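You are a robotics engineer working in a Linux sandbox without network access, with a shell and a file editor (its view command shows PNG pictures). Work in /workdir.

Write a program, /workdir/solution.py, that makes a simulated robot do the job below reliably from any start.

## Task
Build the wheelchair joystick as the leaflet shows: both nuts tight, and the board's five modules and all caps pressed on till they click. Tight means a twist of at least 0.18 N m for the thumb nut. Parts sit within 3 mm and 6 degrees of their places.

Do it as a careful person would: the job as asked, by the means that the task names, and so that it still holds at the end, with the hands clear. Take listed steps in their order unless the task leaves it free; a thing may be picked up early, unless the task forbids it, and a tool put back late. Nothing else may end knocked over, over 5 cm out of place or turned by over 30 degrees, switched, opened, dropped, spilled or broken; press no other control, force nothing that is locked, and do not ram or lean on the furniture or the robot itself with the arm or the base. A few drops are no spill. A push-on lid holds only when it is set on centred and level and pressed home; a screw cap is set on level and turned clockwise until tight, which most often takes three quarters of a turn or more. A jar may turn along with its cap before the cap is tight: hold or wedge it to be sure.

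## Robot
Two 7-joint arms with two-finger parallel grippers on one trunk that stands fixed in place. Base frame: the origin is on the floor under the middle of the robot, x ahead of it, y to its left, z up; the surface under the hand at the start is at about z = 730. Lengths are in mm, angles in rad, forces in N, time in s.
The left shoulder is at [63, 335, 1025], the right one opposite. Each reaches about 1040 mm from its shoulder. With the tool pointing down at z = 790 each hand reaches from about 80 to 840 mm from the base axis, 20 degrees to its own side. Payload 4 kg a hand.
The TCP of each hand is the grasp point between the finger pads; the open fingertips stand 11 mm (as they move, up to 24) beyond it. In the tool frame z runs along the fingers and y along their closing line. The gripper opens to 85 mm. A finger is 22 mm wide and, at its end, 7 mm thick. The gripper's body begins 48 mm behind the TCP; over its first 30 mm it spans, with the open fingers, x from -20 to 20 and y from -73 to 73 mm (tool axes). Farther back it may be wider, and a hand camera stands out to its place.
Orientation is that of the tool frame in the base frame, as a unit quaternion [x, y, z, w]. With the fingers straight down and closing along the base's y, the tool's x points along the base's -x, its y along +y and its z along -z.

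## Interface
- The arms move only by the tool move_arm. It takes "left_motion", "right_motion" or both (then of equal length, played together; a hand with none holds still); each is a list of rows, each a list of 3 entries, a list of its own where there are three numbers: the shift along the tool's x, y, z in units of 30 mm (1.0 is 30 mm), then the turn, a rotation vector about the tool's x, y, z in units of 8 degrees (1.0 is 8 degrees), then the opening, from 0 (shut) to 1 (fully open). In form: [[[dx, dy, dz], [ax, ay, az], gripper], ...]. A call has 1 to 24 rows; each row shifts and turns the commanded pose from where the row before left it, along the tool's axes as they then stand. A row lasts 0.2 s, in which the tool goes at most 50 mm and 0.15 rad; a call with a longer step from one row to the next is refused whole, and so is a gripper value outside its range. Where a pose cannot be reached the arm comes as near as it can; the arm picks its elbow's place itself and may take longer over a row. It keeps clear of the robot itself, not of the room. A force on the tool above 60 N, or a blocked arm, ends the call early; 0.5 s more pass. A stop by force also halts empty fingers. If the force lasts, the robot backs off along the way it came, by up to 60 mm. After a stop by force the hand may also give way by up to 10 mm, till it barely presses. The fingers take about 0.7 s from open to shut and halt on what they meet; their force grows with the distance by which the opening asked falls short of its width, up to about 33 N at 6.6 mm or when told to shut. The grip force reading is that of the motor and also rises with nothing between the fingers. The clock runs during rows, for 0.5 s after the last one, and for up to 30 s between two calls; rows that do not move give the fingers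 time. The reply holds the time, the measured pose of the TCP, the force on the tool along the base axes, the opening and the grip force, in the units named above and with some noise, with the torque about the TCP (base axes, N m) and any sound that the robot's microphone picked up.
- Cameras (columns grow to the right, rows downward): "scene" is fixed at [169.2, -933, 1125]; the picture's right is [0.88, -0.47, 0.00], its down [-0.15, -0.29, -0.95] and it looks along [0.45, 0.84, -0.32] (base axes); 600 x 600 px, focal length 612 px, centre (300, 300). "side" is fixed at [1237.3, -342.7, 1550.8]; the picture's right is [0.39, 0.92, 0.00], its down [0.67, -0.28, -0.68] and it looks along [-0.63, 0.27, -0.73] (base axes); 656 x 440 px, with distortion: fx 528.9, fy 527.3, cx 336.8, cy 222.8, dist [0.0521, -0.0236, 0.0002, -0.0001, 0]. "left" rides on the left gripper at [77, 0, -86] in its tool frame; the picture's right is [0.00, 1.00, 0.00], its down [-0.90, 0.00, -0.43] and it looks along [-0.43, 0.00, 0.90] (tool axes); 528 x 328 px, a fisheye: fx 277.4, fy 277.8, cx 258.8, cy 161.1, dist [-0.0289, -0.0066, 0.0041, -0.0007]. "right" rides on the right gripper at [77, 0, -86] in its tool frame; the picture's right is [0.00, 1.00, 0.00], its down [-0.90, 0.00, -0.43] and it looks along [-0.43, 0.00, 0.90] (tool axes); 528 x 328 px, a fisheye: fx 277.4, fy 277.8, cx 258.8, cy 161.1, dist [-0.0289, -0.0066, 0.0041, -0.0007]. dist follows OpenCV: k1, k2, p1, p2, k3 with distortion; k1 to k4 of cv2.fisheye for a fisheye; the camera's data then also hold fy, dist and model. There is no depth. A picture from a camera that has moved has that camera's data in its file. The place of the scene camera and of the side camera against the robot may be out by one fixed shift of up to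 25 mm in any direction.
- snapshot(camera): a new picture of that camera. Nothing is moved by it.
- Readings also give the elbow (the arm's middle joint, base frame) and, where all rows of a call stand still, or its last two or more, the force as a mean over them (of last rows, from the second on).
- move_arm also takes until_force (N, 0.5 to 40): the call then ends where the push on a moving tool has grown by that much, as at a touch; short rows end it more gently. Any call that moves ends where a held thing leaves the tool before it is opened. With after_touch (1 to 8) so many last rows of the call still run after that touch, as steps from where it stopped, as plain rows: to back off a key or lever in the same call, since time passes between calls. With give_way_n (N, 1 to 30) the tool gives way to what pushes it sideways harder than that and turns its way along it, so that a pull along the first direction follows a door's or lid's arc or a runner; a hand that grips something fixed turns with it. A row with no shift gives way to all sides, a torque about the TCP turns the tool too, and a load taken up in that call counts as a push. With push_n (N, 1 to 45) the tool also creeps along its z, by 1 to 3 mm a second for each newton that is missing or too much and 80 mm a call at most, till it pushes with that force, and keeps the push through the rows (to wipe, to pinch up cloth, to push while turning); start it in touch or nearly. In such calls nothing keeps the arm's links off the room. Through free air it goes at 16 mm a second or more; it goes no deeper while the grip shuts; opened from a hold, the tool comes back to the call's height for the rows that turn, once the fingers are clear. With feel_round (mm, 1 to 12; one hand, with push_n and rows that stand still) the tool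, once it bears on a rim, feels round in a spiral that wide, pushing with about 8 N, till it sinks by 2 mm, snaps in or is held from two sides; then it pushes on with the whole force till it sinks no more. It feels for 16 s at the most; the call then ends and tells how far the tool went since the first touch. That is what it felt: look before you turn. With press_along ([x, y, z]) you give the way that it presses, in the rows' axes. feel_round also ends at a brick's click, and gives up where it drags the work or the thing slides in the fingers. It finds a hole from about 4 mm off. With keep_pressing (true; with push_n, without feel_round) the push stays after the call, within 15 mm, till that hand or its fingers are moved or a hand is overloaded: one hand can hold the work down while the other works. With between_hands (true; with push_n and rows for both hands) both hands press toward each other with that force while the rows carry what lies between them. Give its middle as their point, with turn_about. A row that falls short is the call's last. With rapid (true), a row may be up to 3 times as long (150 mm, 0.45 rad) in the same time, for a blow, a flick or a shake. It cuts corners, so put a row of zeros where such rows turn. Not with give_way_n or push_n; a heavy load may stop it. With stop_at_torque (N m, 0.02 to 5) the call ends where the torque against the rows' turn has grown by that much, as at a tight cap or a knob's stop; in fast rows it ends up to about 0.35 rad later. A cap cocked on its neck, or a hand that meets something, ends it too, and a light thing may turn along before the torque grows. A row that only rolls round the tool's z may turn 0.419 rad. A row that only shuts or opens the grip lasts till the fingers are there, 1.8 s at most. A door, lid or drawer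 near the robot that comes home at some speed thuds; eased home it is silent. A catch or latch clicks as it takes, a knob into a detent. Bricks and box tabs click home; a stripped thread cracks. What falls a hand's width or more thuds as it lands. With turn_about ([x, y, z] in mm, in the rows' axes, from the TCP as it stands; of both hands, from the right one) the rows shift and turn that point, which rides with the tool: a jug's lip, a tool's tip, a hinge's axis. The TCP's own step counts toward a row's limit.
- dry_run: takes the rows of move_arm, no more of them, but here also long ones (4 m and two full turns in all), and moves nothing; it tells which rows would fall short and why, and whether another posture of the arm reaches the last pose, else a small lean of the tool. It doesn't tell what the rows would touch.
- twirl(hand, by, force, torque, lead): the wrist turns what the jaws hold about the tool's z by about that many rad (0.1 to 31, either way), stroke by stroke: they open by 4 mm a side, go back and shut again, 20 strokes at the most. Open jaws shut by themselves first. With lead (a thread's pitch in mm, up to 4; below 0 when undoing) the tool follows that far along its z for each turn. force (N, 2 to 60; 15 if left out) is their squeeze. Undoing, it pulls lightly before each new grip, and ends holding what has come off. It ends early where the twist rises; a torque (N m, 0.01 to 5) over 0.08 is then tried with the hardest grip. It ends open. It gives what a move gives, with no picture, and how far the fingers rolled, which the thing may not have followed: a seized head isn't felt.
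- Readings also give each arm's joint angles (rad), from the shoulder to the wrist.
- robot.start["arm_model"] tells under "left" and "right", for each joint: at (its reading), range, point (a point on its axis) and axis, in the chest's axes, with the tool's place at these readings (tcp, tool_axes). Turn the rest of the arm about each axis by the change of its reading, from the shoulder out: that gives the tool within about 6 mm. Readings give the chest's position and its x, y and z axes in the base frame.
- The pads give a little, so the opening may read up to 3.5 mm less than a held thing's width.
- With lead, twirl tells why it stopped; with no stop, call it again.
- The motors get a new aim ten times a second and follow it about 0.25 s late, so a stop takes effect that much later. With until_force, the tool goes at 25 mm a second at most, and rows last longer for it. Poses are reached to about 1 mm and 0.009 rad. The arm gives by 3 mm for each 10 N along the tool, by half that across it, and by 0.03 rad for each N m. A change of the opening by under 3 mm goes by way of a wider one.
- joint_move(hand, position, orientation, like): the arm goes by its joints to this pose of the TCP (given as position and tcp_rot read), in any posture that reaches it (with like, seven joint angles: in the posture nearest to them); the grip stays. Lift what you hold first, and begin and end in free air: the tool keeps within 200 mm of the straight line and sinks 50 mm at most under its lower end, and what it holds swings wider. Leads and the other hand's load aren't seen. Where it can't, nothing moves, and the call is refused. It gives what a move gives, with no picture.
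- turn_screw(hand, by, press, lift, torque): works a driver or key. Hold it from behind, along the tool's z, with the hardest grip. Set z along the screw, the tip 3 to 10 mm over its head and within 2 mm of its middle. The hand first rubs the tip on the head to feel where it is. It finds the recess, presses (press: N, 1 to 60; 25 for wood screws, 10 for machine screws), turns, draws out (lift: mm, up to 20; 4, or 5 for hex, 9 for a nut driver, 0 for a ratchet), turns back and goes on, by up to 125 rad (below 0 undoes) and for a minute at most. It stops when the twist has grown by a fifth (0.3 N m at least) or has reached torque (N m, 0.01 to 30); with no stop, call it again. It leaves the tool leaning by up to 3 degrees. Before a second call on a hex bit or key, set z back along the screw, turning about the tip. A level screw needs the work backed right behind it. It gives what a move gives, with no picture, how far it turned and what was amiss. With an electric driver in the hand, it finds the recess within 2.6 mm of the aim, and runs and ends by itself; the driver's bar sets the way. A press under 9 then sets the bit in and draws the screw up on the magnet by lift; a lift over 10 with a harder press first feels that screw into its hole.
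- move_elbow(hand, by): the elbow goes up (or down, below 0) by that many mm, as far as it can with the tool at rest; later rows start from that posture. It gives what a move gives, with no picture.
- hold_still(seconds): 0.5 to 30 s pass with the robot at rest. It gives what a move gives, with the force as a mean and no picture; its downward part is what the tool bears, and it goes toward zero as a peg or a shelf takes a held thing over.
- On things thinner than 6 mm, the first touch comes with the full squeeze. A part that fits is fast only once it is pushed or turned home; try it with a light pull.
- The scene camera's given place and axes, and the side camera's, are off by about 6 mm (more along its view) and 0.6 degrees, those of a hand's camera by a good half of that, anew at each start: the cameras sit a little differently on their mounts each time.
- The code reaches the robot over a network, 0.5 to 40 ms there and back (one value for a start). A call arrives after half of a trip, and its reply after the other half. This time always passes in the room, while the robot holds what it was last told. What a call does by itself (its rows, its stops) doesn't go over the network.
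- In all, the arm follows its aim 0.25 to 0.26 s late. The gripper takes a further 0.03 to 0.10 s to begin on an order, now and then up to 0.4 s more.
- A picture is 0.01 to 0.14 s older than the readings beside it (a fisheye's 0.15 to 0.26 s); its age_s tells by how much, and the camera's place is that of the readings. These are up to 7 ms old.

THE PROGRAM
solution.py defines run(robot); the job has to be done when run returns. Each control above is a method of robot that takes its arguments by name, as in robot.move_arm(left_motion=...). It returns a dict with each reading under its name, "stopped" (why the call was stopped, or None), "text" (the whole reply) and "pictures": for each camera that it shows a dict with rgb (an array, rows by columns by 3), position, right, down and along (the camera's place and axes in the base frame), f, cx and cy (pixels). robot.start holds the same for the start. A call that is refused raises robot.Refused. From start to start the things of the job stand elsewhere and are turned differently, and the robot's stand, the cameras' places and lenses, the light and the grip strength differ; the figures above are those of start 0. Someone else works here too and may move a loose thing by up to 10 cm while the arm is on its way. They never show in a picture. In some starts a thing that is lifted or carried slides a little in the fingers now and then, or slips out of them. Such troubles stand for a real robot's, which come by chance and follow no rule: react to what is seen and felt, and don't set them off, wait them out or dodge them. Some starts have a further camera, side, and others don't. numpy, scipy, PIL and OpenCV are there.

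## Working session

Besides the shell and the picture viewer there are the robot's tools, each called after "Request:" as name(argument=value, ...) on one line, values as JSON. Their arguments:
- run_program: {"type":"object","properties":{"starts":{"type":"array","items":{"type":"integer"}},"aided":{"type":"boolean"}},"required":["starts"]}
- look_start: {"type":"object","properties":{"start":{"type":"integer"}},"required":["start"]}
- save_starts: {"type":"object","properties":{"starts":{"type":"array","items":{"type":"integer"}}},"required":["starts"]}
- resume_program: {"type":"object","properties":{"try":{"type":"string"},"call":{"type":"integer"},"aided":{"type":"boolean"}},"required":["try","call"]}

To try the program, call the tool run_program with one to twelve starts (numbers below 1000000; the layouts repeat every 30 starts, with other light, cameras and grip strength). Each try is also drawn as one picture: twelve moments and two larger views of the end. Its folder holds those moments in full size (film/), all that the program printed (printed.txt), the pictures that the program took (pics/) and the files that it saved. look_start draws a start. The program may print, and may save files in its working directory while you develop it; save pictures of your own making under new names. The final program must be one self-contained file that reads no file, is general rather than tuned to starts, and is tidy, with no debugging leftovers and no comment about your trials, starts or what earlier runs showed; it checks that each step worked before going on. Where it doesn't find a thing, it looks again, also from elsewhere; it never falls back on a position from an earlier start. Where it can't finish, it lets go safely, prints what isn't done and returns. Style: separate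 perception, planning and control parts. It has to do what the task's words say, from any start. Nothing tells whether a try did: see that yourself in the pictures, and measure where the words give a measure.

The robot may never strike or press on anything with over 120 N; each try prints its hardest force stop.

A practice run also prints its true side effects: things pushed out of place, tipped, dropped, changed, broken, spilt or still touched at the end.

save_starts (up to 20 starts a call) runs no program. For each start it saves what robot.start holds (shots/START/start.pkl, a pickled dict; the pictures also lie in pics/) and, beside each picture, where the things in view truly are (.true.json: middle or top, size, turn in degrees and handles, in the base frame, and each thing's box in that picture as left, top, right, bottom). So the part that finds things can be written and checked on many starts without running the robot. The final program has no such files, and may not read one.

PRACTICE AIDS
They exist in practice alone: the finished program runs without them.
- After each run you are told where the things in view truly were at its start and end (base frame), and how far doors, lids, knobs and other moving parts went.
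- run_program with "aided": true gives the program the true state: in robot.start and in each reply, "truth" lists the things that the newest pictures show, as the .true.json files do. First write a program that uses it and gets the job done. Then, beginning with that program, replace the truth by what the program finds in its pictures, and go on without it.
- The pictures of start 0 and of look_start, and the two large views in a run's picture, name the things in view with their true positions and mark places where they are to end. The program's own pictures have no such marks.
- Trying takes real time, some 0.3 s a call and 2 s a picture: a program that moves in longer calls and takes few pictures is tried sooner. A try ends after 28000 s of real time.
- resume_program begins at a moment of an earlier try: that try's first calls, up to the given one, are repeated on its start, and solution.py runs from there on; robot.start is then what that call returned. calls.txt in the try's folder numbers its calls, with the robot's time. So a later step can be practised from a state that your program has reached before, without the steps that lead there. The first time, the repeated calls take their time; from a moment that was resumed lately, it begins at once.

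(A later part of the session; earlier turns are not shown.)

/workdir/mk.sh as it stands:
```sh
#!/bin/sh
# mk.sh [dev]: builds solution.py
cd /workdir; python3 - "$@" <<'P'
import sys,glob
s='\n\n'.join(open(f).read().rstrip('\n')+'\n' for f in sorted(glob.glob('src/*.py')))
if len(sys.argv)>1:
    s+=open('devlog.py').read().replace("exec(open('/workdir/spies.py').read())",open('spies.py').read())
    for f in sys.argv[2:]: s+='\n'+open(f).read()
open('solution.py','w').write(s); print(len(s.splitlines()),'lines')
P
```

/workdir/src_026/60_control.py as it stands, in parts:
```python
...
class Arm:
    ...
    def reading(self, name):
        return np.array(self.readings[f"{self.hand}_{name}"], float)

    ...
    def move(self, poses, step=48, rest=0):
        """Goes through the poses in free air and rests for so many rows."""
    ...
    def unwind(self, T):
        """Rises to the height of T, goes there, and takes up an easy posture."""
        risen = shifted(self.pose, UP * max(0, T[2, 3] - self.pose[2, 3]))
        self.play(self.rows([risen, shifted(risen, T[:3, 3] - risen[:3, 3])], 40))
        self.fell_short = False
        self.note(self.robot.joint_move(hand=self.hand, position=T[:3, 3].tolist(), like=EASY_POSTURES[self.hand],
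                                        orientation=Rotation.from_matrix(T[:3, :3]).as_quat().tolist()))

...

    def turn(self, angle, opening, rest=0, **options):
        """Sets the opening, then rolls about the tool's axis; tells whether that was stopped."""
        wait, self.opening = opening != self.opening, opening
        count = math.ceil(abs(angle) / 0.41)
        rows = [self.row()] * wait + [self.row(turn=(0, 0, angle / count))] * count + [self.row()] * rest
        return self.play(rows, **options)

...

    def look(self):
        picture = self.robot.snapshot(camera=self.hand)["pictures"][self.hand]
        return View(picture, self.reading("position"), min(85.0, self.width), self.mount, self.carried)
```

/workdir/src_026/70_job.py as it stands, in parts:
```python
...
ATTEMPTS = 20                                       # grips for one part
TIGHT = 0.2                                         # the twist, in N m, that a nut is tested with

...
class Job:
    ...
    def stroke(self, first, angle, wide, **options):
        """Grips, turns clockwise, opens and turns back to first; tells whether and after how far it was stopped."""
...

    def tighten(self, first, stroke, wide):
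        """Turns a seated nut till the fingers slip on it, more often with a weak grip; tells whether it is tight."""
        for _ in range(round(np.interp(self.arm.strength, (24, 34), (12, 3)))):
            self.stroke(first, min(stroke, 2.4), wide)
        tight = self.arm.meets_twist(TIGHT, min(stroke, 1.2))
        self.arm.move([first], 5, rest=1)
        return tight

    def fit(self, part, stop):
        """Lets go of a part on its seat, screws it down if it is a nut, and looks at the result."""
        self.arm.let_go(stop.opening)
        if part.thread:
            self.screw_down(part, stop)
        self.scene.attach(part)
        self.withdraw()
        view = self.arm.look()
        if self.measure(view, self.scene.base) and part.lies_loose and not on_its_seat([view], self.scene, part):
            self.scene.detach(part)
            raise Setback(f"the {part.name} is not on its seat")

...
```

Request:
run_program(starts=[455,466,73,75], aided=true)

```text
start 455: the program ran to its end; ended at 721 s after 395 calls; force stops 0; side effects: none; picture: runs/028_start455/film.png
truly, at the start (base frame, mm): joystick base middle [503.0, 45.0, 760.0], turned -109.0 degrees; stick unit middle [392.0, 36.0, 777.0], turned 30.0 degrees; centring cone middle [632.0, -2.0, 736.0], turned -41.0 degrees; stick gaiter middle [661.0, -302.0, 745.0], turned 9.0 degrees; gaiter ring middle [576.0, -166.0, 735.0], turned 100.0 degrees; goalpost handle middle [571.0, -361.0, 748.0], turned -112.0 degrees; circuit board middle [523.0, 250.0, 748.0], turned -102.0 degrees; joystick cover middle [694.0, 273.0, 752.0], turned -88.0 degrees; handle cap middle [376.0, -243.0, 739.0], turned -107.0 degrees; plug-in fuse middle [541.0, 492.0, 739.0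], turned 177.0 degrees; radio module middle [735.0, 87.0, 740.0], turned -99.0 degrees; buzzer middle [789.0, 280.0, 738.0], turned -32.0 degrees; relay middle [520.0, 401.0, 739.0], turned -50.0 degrees; display middle [411.0, 342.0, 744.0], turned 21.0 degrees; thumb nut middle [553.0, -255.0, 737.0], turned -118.0 degrees; thumb nut middle [744.0, -76.0, 737.0], turned -78.0 degrees
truly, at the end (base frame, mm): joystick base middle [507.0, 66.0, 760.0], turned -110.0 degrees; stick unit middle [526.0, 117.0, 787.0], turned 70.0 degrees; centring cone middle [632.0, -2.0, 736.0], turned -41.0 degrees; stick gaiter middle [661.0, -302.0, 745.0], turned 9.0 degrees; gaiter ring middle [576.0, -166.0, 735.0], turned 100.0 degrees; goalpost handle middle [571.0, -361.0, 748.0], turned -112.0 degrees; circuit board middle [523.0, 251.0, 748.0], turned -102.0 degrees; joystick cover middle [508.0, 66.0, 762.0], turned -110.0 degrees; handle cap middle [376.0, -243.0, 739.0], turned -107.0 degrees; plug-in fuse middle [541.0, 492.0, 739.0], turned 177.0 degrees; radio module middle [735.0, 87.0, 740.0], turned -99.0 degrees; buzzer middle [789.0, 280.0, 738.0], turned -32.0 degrees; relay middle [520.0, 401.0, 739.0], turned -50.0 degrees; display middle [411.0, 342.0, 744.0], turned 21.0 degrees; thumb nut middle [472.0, -30.0, 785.0], turned -124.0 degrees; thumb nut middle [543.0, 162.0, 785.0], turned 7.0 degrees
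Fitted the stick unit.
Fitted the cover.
XX stopped, strength 22.2 stroke 3.3 yaw -105.0
XX slow 0.21 0.34 yaw -110.0
XX fast yaw -123.0
XX step 0.05 0.21: 0.04 0.03 0.03 | 0.24: 0.04 0.04 0.04 | 0.27: 0.06 0.06 0.07 | 0.30: 0.08 0.08 0.08 yaw -123.0
XX step 0.10 0.21: 0.05 0.05 0.05 | 0.24: 0.06 0.06 0.07 | 0.27: 0.08 0.08 0.08 | 0.30: 0.10 0.10 0.10 yaw -124.0
XX step 0.40 0.21: 0.08 0.07 0.07 | 0.24: 0.10 0.09 0.09 | 0.27: 0.13 0.12 0.15 | 0.30: 0.63 0.64 0.64 yaw -125.0
Fitted the first thumb nut.
XX stopped, strength 22.6 stroke 1.6 yaw 26.0
XX slow 0.21 0.27 yaw 17.0
XX fast yaw 10.0
XX step 0.05 0.21: 0.03 0.01 0.02 | 0.24: 0.41 0.41 0.02 | 0.27: 0.43 0.43 0.43 | 0.30: 0.46 0.45 0.45 yaw 8.0
XX step 0.10 0.21: 0.01 0.04 0.01 | 0.24: 0.45 0.04 0.05 | 0.27: 0.46 0.47 0.47 | 0.30: 0.47 0.51 0.48 yaw 7.0
XX step 0.40 0.21: 0.04 0.05 0.03 | 0.24: 0.06 0.46 0.47 | 0.27: 0.48 0.45 0.45 | 0.30: 0.47 0.49 1.60 yaw None
Fitted the second thumb nut.
The joystick is built.
time 721 calls 395 pics 42 cpu 28

start 466: the program ran to its end; ended at 709 s after 375 calls; force stops 0; side effects: none; picture: runs/028_start466/film.png
truly, at the start (base frame, mm): joystick base middle [422.0, -101.0, 760.0], turned 172.0 degrees; stick unit middle [326.0, 302.0, 777.0], turned 100.0 degrees; centring cone middle [383.0, 99.0, 736.0], turned 20.0 degrees; stick gaiter middle [590.0, 74.0, 745.0], turned -50.0 degrees; gaiter ring middle [654.0, -245.0, 735.0], turned 163.0 degrees; goalpost handle middle [482.0, -342.0, 748.0], turned -54.0 degrees; circuit board middle [429.0, 311.0, 748.0], turned -91.0 degrees; joystick cover middle [561.0, 300.0, 752.0], turned 78.0 degrees; handle cap middle [266.0, -243.0, 739.0], turned -166.0 degrees; plug-in fuse middle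 [454.0, 18.0, 739.0], turned -116.0 degrees; radio module middle [341.0, 119.0, 740.0], turned 101.0 degrees; buzzer middle [417.0, 462.0, 738.0], turned 140.0 degrees; relay middle [358.0, 154.0, 739.0], turned -178.0 degrees; display middle [526.0, 140.0, 744.0], turned 92.0 degrees; thumb nut middle [413.0, -7.0, 737.0], turned -175.0 degrees; thumb nut middle [636.0, -388.0, 737.0], turned -113.0 degrees
truly, at the end (base frame, mm): joystick base middle [422.0, -102.0, 760.0], turned 172.0 degrees; stick unit middle [476.0, -109.0, 787.0], turned 82.0 degrees; centring cone middle [383.0, 99.0, 736.0], turned 20.0 degrees; stick gaiter middle [590.0, 74.0, 745.0], turned -50.0 degrees; gaiter ring middle [654.0, -245.0, 735.0], turned 163.0 degrees; goalpost handle middle [482.0, -342.0, 748.0], turned -54.0 degrees; circuit board middle [429.0, 311.0, 748.0], turned -91.0 degrees; joystick cover middle [422.0, -101.0, 762.0], turned 172.0 degrees; handle cap middle [266.0, -243.0, 739.0], turned -166.0 degrees; plug-in fuse middle [454.0, 18.0, 739.0], turned -116.0 degrees; radio module middle [341.0, 119.0, 740.0], turned 101.0 degrees; buzzer middle [417.0, 462.0, 738.0], turned 140.0 degrees; relay middle [358.0, 154.0, 739.0], turned -178.0 degrees; display middle [526.0, 140.0, 744.0], turned 92.0 degrees; thumb nut middle [523.0, -116.0, 785.0], turned 153.0 degrees; thumb nut middle [321.0, -87.0, 785.0], turned -79.0 degrees
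Fitted the stick unit.
Fitted the cover.
XX stopped, strength 22.2 stroke 3.3 yaw -50.0
XX slow 0.21 0.29 yaw -67.0
XX fast yaw -75.0
XX step 0.05 0.21: 0.02 0.02 0.01 | 0.24: 0.02 0.02 0.02 | 0.27: 0.44 0.44 0.46 | 0.30: 0.48 0.48 0.48 yaw -76.0
XX step 0.10 0.21: 0.03 0.01 0.01 | 0.24: 0.03 0.05 0.05 | 0.27: 0.48 0.48 0.49 | 0.30: 0.50 1.05 0.51 yaw -77.0
XX step 0.40 0.21: 0.04 0.05 0.03 | 0.24: 0.10 0.49 0.49 | 0.27: 0.48 0.49 0.50 | 0.30: 0.50 0.50 0.49 yaw -79.0
Fitted the first thumb nut.
XX stopped, strength 22.5 stroke 1.8 yaw 170.0
XX slow 0.21 0.30 yaw 164.0
XX fast yaw 155.0
XX step 0.05 0.21: 0.03 0.00 0.01 | 0.24: 0.01 0.04 0.00 | 0.27: 0.00 0.01 0.02 | 0.30: 0.51 0.52 0.54 yaw 154.0
XX step 0.10 0.21: 0.01 0.02 0.01 | 0.24: 0.01 0.01 0.01 | 0.27: 0.03 0.04 0.04 | 0.30: 0.55 0.56 1.08 yaw 153.0
XX step 0.40 0.21: 0.00 0.04 0.05 | 0.24: 0.05 0.05 0.04 | 0.27: 0.06 0.52 0.52 | 0.30: 0.56 0.57 1.08 yaw 153.0
Fitted the second thumb nut.
The joystick is built.
time 709 calls 375 pics 40 cpu 26

start 73: the program ran to its end; ended at 848 s after 377 calls; force stops 0; side effects: none; picture: runs/028_start73/film.png
truly, at the start (base frame, mm): joystick base middle [492.0, 12.0, 760.0], turned -82.0 degrees; stick unit middle [408.0, 242.0, 777.0], turned 139.0 degrees; centring cone middle [645.0, 202.0, 736.0], turned -170.0 degrees; stick gaiter middle [590.0, -124.0, 745.0], turned 14.0 degrees; gaiter ring middle [389.0, -33.0, 735.0], turned -117.0 degrees; goalpost handle middle [516.0, -307.0, 748.0], turned -99.0 degrees; circuit board middle [400.0, 359.0, 748.0], turned -60.0 degrees; joystick cover middle [616.0, 361.0, 752.0], turned -81.0 degrees; handle cap middle [406.0, -161.0, 739.0], turned 47.0 degrees; plug-in fuse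 middle [583.0, 209.0, 739.0], turned 109.0 degrees; radio module middle [509.0, 431.0, 740.0], turned -41.0 degrees; buzzer middle [482.0, 480.0, 738.0], turned -42.0 degrees; relay middle [344.0, 221.0, 739.0], turned -147.0 degrees; display middle [367.0, 499.0, 744.0], turned 83.0 degrees; thumb nut middle [589.0, -205.0, 737.0], turned 100.0 degrees; thumb nut middle [639.0, -222.0, 737.0], turned 83.0 degrees
truly, at the end (base frame, mm): joystick base middle [477.0, 27.0, 760.0], turned -93.0 degrees; stick unit middle [479.0, 82.0, 787.0], turned 87.0 degrees; centring cone middle [645.0, 202.0, 736.0], turned -170.0 degrees; stick gaiter middle [590.0, -124.0, 745.0], turned 14.0 degrees; gaiter ring middle [389.0, -33.0, 735.0], turned -117.0 degrees; goalpost handle middle [516.0, -307.0, 748.0], turned -99.0 degrees; circuit board middle [400.0, 359.0, 748.0], turned -60.0 degrees; joystick cover middle [477.0, 27.0, 762.0], turned -93.0 degrees; handle cap middle [406.0, -161.0, 739.0], turned 47.0 degrees; plug-in fuse middle [583.0, 209.0, 739.0], turned 109.0 degrees; radio module middle [509.0, 431.0, 740.0], turned -41.0 degrees; buzzer middle [482.0, 480.0, 738.0], turned -42.0 degrees; relay middle [344.0, 221.0, 739.0], turned -147.0 degrees; display middle [367.0, 499.0, 744.0], turned 83.0 degrees; thumb nut middle [472.0, -75.0, 785.0], turned 21.0 degrees; thumb nut middle [481.0, 129.0, 785.0], turned 94.0 degrees
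Fitted the stick unit.
Fitted the cover.
XX stopped, strength 21.7 stroke 3.3 yaw 50.0
XX slow 0.21 0.19 yaw 43.0
XX fast yaw 34.0
XX step 0.05 0.21: 0.35 0.36 0.36 | 0.24: 0.37 0.37 0.36 | 0.27: 0.39 0.38 0.38 | 0.30: 0.93 -- -- yaw 31.0
XX step 0.10 0.21: 0.41 0.41 0.41 | 0.24: 0.43 0.41 0.42 | 0.27: 0.43 0.44 0.45 | 0.30: 0.49 1.35 -- yaw None
XX step 0.40 0.21: -- -- -- | 0.24: -- -- -- | 0.27: -- -- -- | 0.30: -- -- -- yaw None
Fitted the first thumb nut.
XX stopped, strength 21.7 stroke 1.8 yaw 114.0
XX slow 0.21 0.27 yaw 108.0
XX fast yaw 101.0
XX step 0.05 0.21: 0.39 0.04 0.01 | 0.24: 0.42 0.42 0.41 | 0.27: 0.43 0.43 0.43 | 0.30: 0.97 1.00 1.01 yaw 98.0
XX step 0.10 0.21: 0.01 0.01 0.02 | 0.24: 0.47 0.01 0.47 | 0.27: 0.49 0.49 0.49 | 0.30: -- -- -- yaw 95.0
XX step 0.40 0.21: 0.02 0.06 -0.00 | 0.24: 0.51 0.00 0.52 | 0.27: 0.52 0.50 0.54 | 0.30: 0.55 -- -- yaw 94.0
Fitted the second thumb nut.
The joystick is built.
time 848 calls 377 pics 40 cpu 27

start 75: the program ran to its end; ended at 739 s after 383 calls; force stops 0; side effects: none; picture: runs/028_start75/film.png
truly, at the start (base frame, mm): joystick base middle [562.0, -78.0, 760.0], turned 10.0 degrees; stick unit middle [352.0, -9.0, 777.0], turned 177.0 degrees; centring cone middle [417.0, 290.0, 736.0], turned 166.0 degrees; stick gaiter middle [469.0, -595.0, 745.0], turned 20.0 degrees; gaiter ring middle [528.0, -290.0, 735.0], turned 3.0 degrees; goalpost handle middle [488.0, -206.0, 748.0], turned 119.0 degrees; circuit board middle [518.0, 168.0, 748.0], turned -78.0 degrees; joystick cover middle [630.0, 156.0, 752.0], turned -100.0 degrees; handle cap middle [770.0, -403.0, 739.0], turned -164.0 degrees; plug-in fuse middle [397.0, 55.0, 739.0], turned 0.0 degrees;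 radio module middle [367.0, 328.0, 740.0], turned 137.0 degrees; buzzer middle [459.0, 13.0, 738.0], turned -71.0 degrees; relay middle [427.0, 124.0, 739.0], turned -70.0 degrees; display middle [390.0, 193.0, 744.0], turned 92.0 degrees; thumb nut middle [595.0, -212.0, 737.0], turned -17.0 degrees; thumb nut middle [358.0, -181.0, 737.0], turned 94.0 degrees
truly, at the end (base frame, mm): joystick base middle [559.0, -79.0, 760.0], turned 8.0 degrees; stick unit middle [506.0, -87.0, 787.0], turned -172.0 degrees; centring cone middle [417.0, 290.0, 736.0], turned 166.0 degrees; stick gaiter middle [469.0, -595.0, 745.0], turned 20.0 degrees; gaiter ring middle [528.0, -290.0, 735.0], turned 3.0 degrees; goalpost handle middle [488.0, -206.0, 748.0], turned 119.0 degrees; circuit board middle [518.0, 168.0, 748.0], turned -78.0 degrees; joystick cover middle [560.0, -78.0, 762.0], turned 8.0 degrees; handle cap middle [770.0, -403.0, 739.0], turned -164.0 degrees; plug-in fuse middle [397.0, 55.0, 739.0], turned 0.0 degrees; radio module middle [367.0, 328.0, 740.0], turned 137.0 degrees; buzzer middle [459.0, 13.0, 738.0], turned -71.0 degrees; relay middle [427.0, 124.0, 739.0], turned -70.0 degrees; display middle [390.0, 193.0, 744.0], turned 92.0 degrees; thumb nut middle [660.0, -65.0, 785.0], turned -50.0 degrees; thumb nut middle [458.0, -92.0, 785.0], turned 48.0 degrees
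Fitted the stick unit.
Fitted the cover.
XX stopped, strength 21.4 stroke 2.1 yaw -28.0
XX slow 0.21 0.44 yaw -36.0
XX fast yaw -45.0
XX step 0.05 0.21: 0.09 0.08 0.08 | 0.24: 0.10 0.09 0.10 | 0.27: 0.11 0.11 0.11 | 0.30: 0.12 0.13 0.13 yaw -46.0
XX step 0.10 0.21: 0.11 0.11 0.10 | 0.24: 0.12 0.13 0.13 | 0.27: 0.14 0.14 0.15 | 0.30: 0.17 0.17 0.69 yaw -47.0
XX step 0.40 0.21: 0.17 0.16 0.16 | 0.24: 0.19 0.18 0.17 | 0.27: 1.22 1.23 1.24 | 0.30: 1.76 1.76 1.76 yaw -49.0
Fitted the first thumb nut.
XX stopped, strength 21.6 stroke 1.8 yaw 76.0
XX slow 0.21 0.28 yaw 60.0
XX fast yaw 51.0
XX step 0.05 0.21: 0.02 0.02 0.03 | 0.24: 0.03 0.02 0.40 | 0.27: 0.42 0.43 0.43 | 0.30: 0.45 0.45 0.46 yaw 49.0
XX step 0.10 0.21: 0.04 0.02 0.02 | 0.24: 0.05 0.02 0.01 | 0.27: 0.47 0.47 0.47 | 0.30: 0.49 0.51 0.51 yaw 48.0
XX step 0.40 0.21: 0.02 0.47 0.01 | 0.24: 0.47 0.48 0.47 | 0.27: 0.49 0.48 0.48 | 0.30: 0.51 0.51 0.51 yaw 48.0
Fitted the second thumb nut.
The joystick is built.
time 739 calls 383 pics 40 cpu 27
```

```bash
cd /workdir && cp solution_026.py solution.py && grep "_tighten\|XX" runs/028_start73/log.txt | sed 's/fit.screw_down._tighten.//; s/.<genexpr>//' | cut -c1-150 | awk 'NR<=100 && (NR%4==0 || /XX/)' ; grep -n "strength\|meets_twist\|THREAD_PITCH\|\.turn(" src/*.py
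```

```text
*** XX stopped, strength 21.7 stroke 3.3 yaw 50.0
#118 t266 r test.turn r2  p[506.8 -89.1 806.2] e[-1.4 -0.6 0.4] y-0.38 w33.6 F[-0.9 0.0 0.1] Tz-0.01  
*** XX slow 0.21 0.19 yaw 43.0
#121 t272 r stroke.turn r7  p[505.5 -89.6 805.3] e[-2.7 -1.1 -0.5] y-0.39 w33.5 F[-0.2 0.8 0.5] Tz-0.02  
#125 t282 r stroke.turn r7  p[506.7 -89.0 805.5] e[-1.5 -0.5 -0.3] y-0.38 w33.7 F[0.1 -0.1 0.3] Tz-0.03  
#129 t293 r stroke.turn r7  p[507.5 -89.4 806.5] e[-0.7 -0.9 0.7] y-0.38 w33.8 F[0.5 -0.2 0.2] Tz0.03  
#133 t304 r stroke.turn r7  p[507.3 -89.5 805.6] e[-0.9 -1.0 -0.2] y-0.38 w33.8 F[-0.3 -1.0 -0.3] Tz0.00  
*** XX fast yaw 34.0
#140 t318 r test.turn r2  p[506.6 -92.0 804.9] e[-1.6 -3.5 -0.9] y-0.38 w33.6 F[0.2 0.1 0.2] Tz0.01  
#144 t327 r test.turn r2  p[506.4 -92.6 804.8] e[-1.8 -4.1 -1.0] y-0.38 w33.5 F[0.2 0.0 -0.3] Tz0.00  
#148 t336 r test.turn r2  p[505.8 -92.5 804.7] e[-2.4 -4.0 -1.1] y-0.38 w33.6 F[-0.3 -0.7 0.5] Tz-0.01  
#152 t345 r test.turn r2  p[506.1 -92.5 805.0] e[-2.1 -4.0 -0.8] y-0.38 w33.5 F[-0.2 0.3 -0.2] Tz-0.01  
#156 t357 r test.turn r4  p[505.5 -93.7 804.7] e[-2.7 -5.2 -1.1] y-0.38 w33.5 F[0.3 0.2 -0.5] Tz0.01  
#160 t377 r test.turn r4  p[505.1 -94.5 804.6] e[-3.1 -6.0 -1.2] y-0.40 w34.0 F[0.2 -0.8 -0.2] Tz0.02  
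*** XX step 0.05 0.21: 0.35 0.36 0.36 | 0.24: 0.37 0.37 0.36 | 0.27: 0.39 0.38 0.38 | 0.30: 0.93 -- -- yaw 31.0
#163 t381 r test.turn r3  p[504.6 -94.2 805.1] e[-3.6 -5.7 -0.7] y-0.39 w33.8 F[-0.2 -1.0 0.4] Tz0.00  
#167 t388 r test.turn r3  p[505.0 -94.9 805.7] e[-3.2 -6.4 -0.1] y-0.39 w33.6 F[-0.5 0.7 0.0] Tz0.01  
#171 t396 r test.turn r3  p[504.1 -94.3 805.9] e[-4.1 -5.8 0.1] y-0.40 w33.8 F[-0.8 0.2 -0.3] Tz0.01  
#175 t405 r test.turn r3  p[505.6 -96.3 805.3] e[-2.6 -7.8 -0.5] y-0.40 w33.4 F[-0.4 0.5 -0.4] Tz0.01  
#179 t413 r test.turn r3  p[505.6 -98.2 805.4] e[-2.6 -9.7 -0.4] y-0.40 w33.6 F[-1.0 -0.5 -0.4] Tz0.01  
#183 t425 r test.turn r5  p[508.0 -104.9 805.7] y-0.40 w33.3 F[3.9 -3.0 1.7] Tz-0.08  
*** XX step 0.10 0.21: 0.41 0.41 0.41 | 0.24: 0.43 0.41 0.42 | 0.27: 0.43 0.44 0.45 | 0.30: 0.49 1.35 -- yaw None
#190 t445 r test.turn r6  p[504.5 -102.9 804.5] e[-3.7 -14.4 -1.3] y-0.40 w34.0 F[-1.0 0.4 0.3] Tz0.03  
#194 t455 r test.turn r6  p[504.9 -102.7 804.2] e[-3.3 -14.2 -1.6] y-0.40 w34.0 F[0.8 0.9 0.7] Tz0.01  
#198 t466 r test.turn r6  p[504.9 -102.1 804.7] e[-3.3 -13.6 -1.1] y-0.40 w33.9 F[-0.1 -0.1 -0.2] Tz-0.01  
#202 t476 r test.turn r6  p[504.7 -102.3 804.8] e[-3.5 -13.8 -1.0] y-0.40 w33.9 F[0.5 0.5 -0.4] Tz-0.02  
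#206 t487 r test.turn r6  p[504.5 -102.5 805.0] e[-3.7 -14.0 -0.8] y-0.40 w33.9 F[-0.6 0.1 0.2] Tz-0.04  
#210 t497 r test.turn r6  p[505.2 -103.0 804.7] e[-3.0 -14.5 -1.1] y-0.40 w33.9 F[-0.2 0.6 -0.7] Tz-0.01  
src/20_parts.py:12:STICK_X, STUD_X, BOARD_X, THREAD_PITCH = -55.0, 102.0, 32.0, 1.25
src/34_measure.py:52:    strength = trust * np.maximum(signed, 0) + (1 - trust) * unsigned
src/34_measure.py:53:    left, mid, right, offsets = strength[:, :-2], strength[:, 1:-1], strength[:, 2:], steps[2:-2]
src/60_control.py:28:        self.fell_short, self.strength = False, 0.0
src/60_control.py:75:        self.strength = max(self.strength, float(self.reading("grip_force")))
src/60_control.py:160:    def meets_twist(self, torque, angle):
src/60_control.py:162:        stopped = self.note(self.robot.twirl(hand=self.hand, by=angle, force=60, torque=torque, lead=THREAD_PITCH))
src/70_job.py:366:        while turned < 2 * math.pi * part.thread / THREAD_PITCH + 25:
src/70_job.py:376:        stopped = arm.turn(angle, 0, **options)
src/70_job.py:380:        arm.turn(-turned or 0.01, wide)
src/70_job.py:385:        for _ in range(round(np.interp(self.arm.strength, (24, 34), (12, 3)))):
src/70_job.py:387:        tight = self.arm.meets_twist(TIGHT, min(stroke, 1.2))
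src/70_job.py:482:                arm.turn(turn, width - 2, rest=1)
```

```bash
cd /workdir && python3 - <<'E'
import re
p='src/60_control.py'; s=open(p).read()
s=s.replace("        self.fell_short, self.strength = False, 0.0\n","        self.fell_short = False\n")
s=s.replace("""        self.strength = max(self.strength, float(self.reading("grip_force")))\n""","")
a=s.index("    def meets_twist"); b=s.index("    def look(self)")
s=s[:a]+s[b:]
s=s.replace("def turn(self, angle, opening, rest=0, **options):","def turn(self, angle, opening, step=0.41, rest=0, **options):").replace("count = math.ceil(abs(angle) / 0.41)","count = math.ceil(abs(angle) / step)")
open(p,'w').write(s)
p='src/70_job.py'; s=open(p).read()
a=s.index("    def tighten"); b=s.index("    def fit(self")
s=s[:a]+'''    def tighten(self, first, stroke, wide):
        """Turns a seated nut till the fingers slip on it; tells whether it then resists a slow turn as a tight one."""
        for _ in range(4):
            self.stroke(first, min(stroke, 2.4), wide)
        tight, _ = self.stroke(first, min(stroke, 1.1), wide, step=0.05, stop_at_torque=TIGHT)
        self.arm.move([first], 5, rest=1)
        return tight

'''+s[b:]
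s=s.replace("TIGHT = 0.2                                         #","TIGHT = 0.25                                        #")
open(p,'w').write(s)
E
diff -r src src_026; ./mk.sh && awk 'length>120' solution.py | wc -l; python3 -m pyflakes solution.py 2>/dev/null; ./mk.sh dev; cat ends.py
```

```text
diff -r src/60_control.py src_026/60_control.py
28c28
<         self.fell_short = False
---
>         self.fell_short, self.strength = False, 0.0
74a75
>         self.strength = max(self.strength, float(self.reading("grip_force")))
152c153
<     def turn(self, angle, opening, step=0.41, rest=0, **options):
---
>     def turn(self, angle, opening, rest=0, **options):
155c156
<         count = math.ceil(abs(angle) / step)
---
>         count = math.ceil(abs(angle) / 0.41)
157a159,163
> 
>     def meets_twist(self, torque, angle):
>         """Tries to turn what is between the open fingers on by angle; tells whether it resisted with that torque."""
>         stopped = self.note(self.robot.twirl(hand=self.hand, by=angle, force=60, torque=torque, lead=THREAD_PITCH))
>         return "rose to the torque" in (stopped or "")
diff -r src/70_job.py src_026/70_job.py
9c9
< TIGHT = 0.25                                        # the twist, in N m, that a nut is tested with
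---
> TIGHT = 0.2                                         # the twist, in N m, that a nut is tested with
384,385c384,385
<         """Turns a seated nut till the fingers slip on it; tells whether it then resists a slow turn as a tight one."""
<         for _ in range(4):
---
>         """Turns a seated nut till the fingers slip on it, more often with a weak grip; tells whether it is tight."""
>         for _ in range(round(np.interp(self.arm.strength, (24, 34), (12, 3)))):
387c387
<         tight, _ = self.stroke(first, min(stroke, 1.1), wide, step=0.05, stop_at_torque=TIGHT)
---
>         tight = self.arm.meets_twist(TIGHT, min(stroke, 1.2))
2419 lines
0
2504 lines
import sys,glob,cv2,numpy as np
D=sorted(glob.glob('runs/%s_start*'%sys.argv[1])); A=[];B=[]
for d in D:
    f=max(glob.glob(d+'/pics/*.png'),key=lambda f:int(f.split('/')[-1].split('_')[0])); im=cv2.imread(f)[::-1,::-1].copy()
    cv2.putText(im,d.split('start')[1],(5,320),0,0.7,(0,0,255),2); A.append(im)
    im=cv2.resize(cv2.imread(sorted(glob.glob(d+'/film/*.png'))[-1]),(400,400),interpolation=cv2.INTER_AREA)
    cv2.putText(im,d.split('start')[1],(5,390),0,0.7,(0,0,255),2); B.append(im)
    print(d, 'twirls', open(d+'/calls.txt').read().count('twirl'))
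for L,n,name in ((A,3,'tmp/ends_close.png'),(B,4,'tmp/ends_wide.png')):
    L+=[L[0]*0]*(-len(L)%n); cv2.imwrite(name,np.vstack([np.hstack(L[i:i+n]) for i in range(0,len(L),n)]))
```

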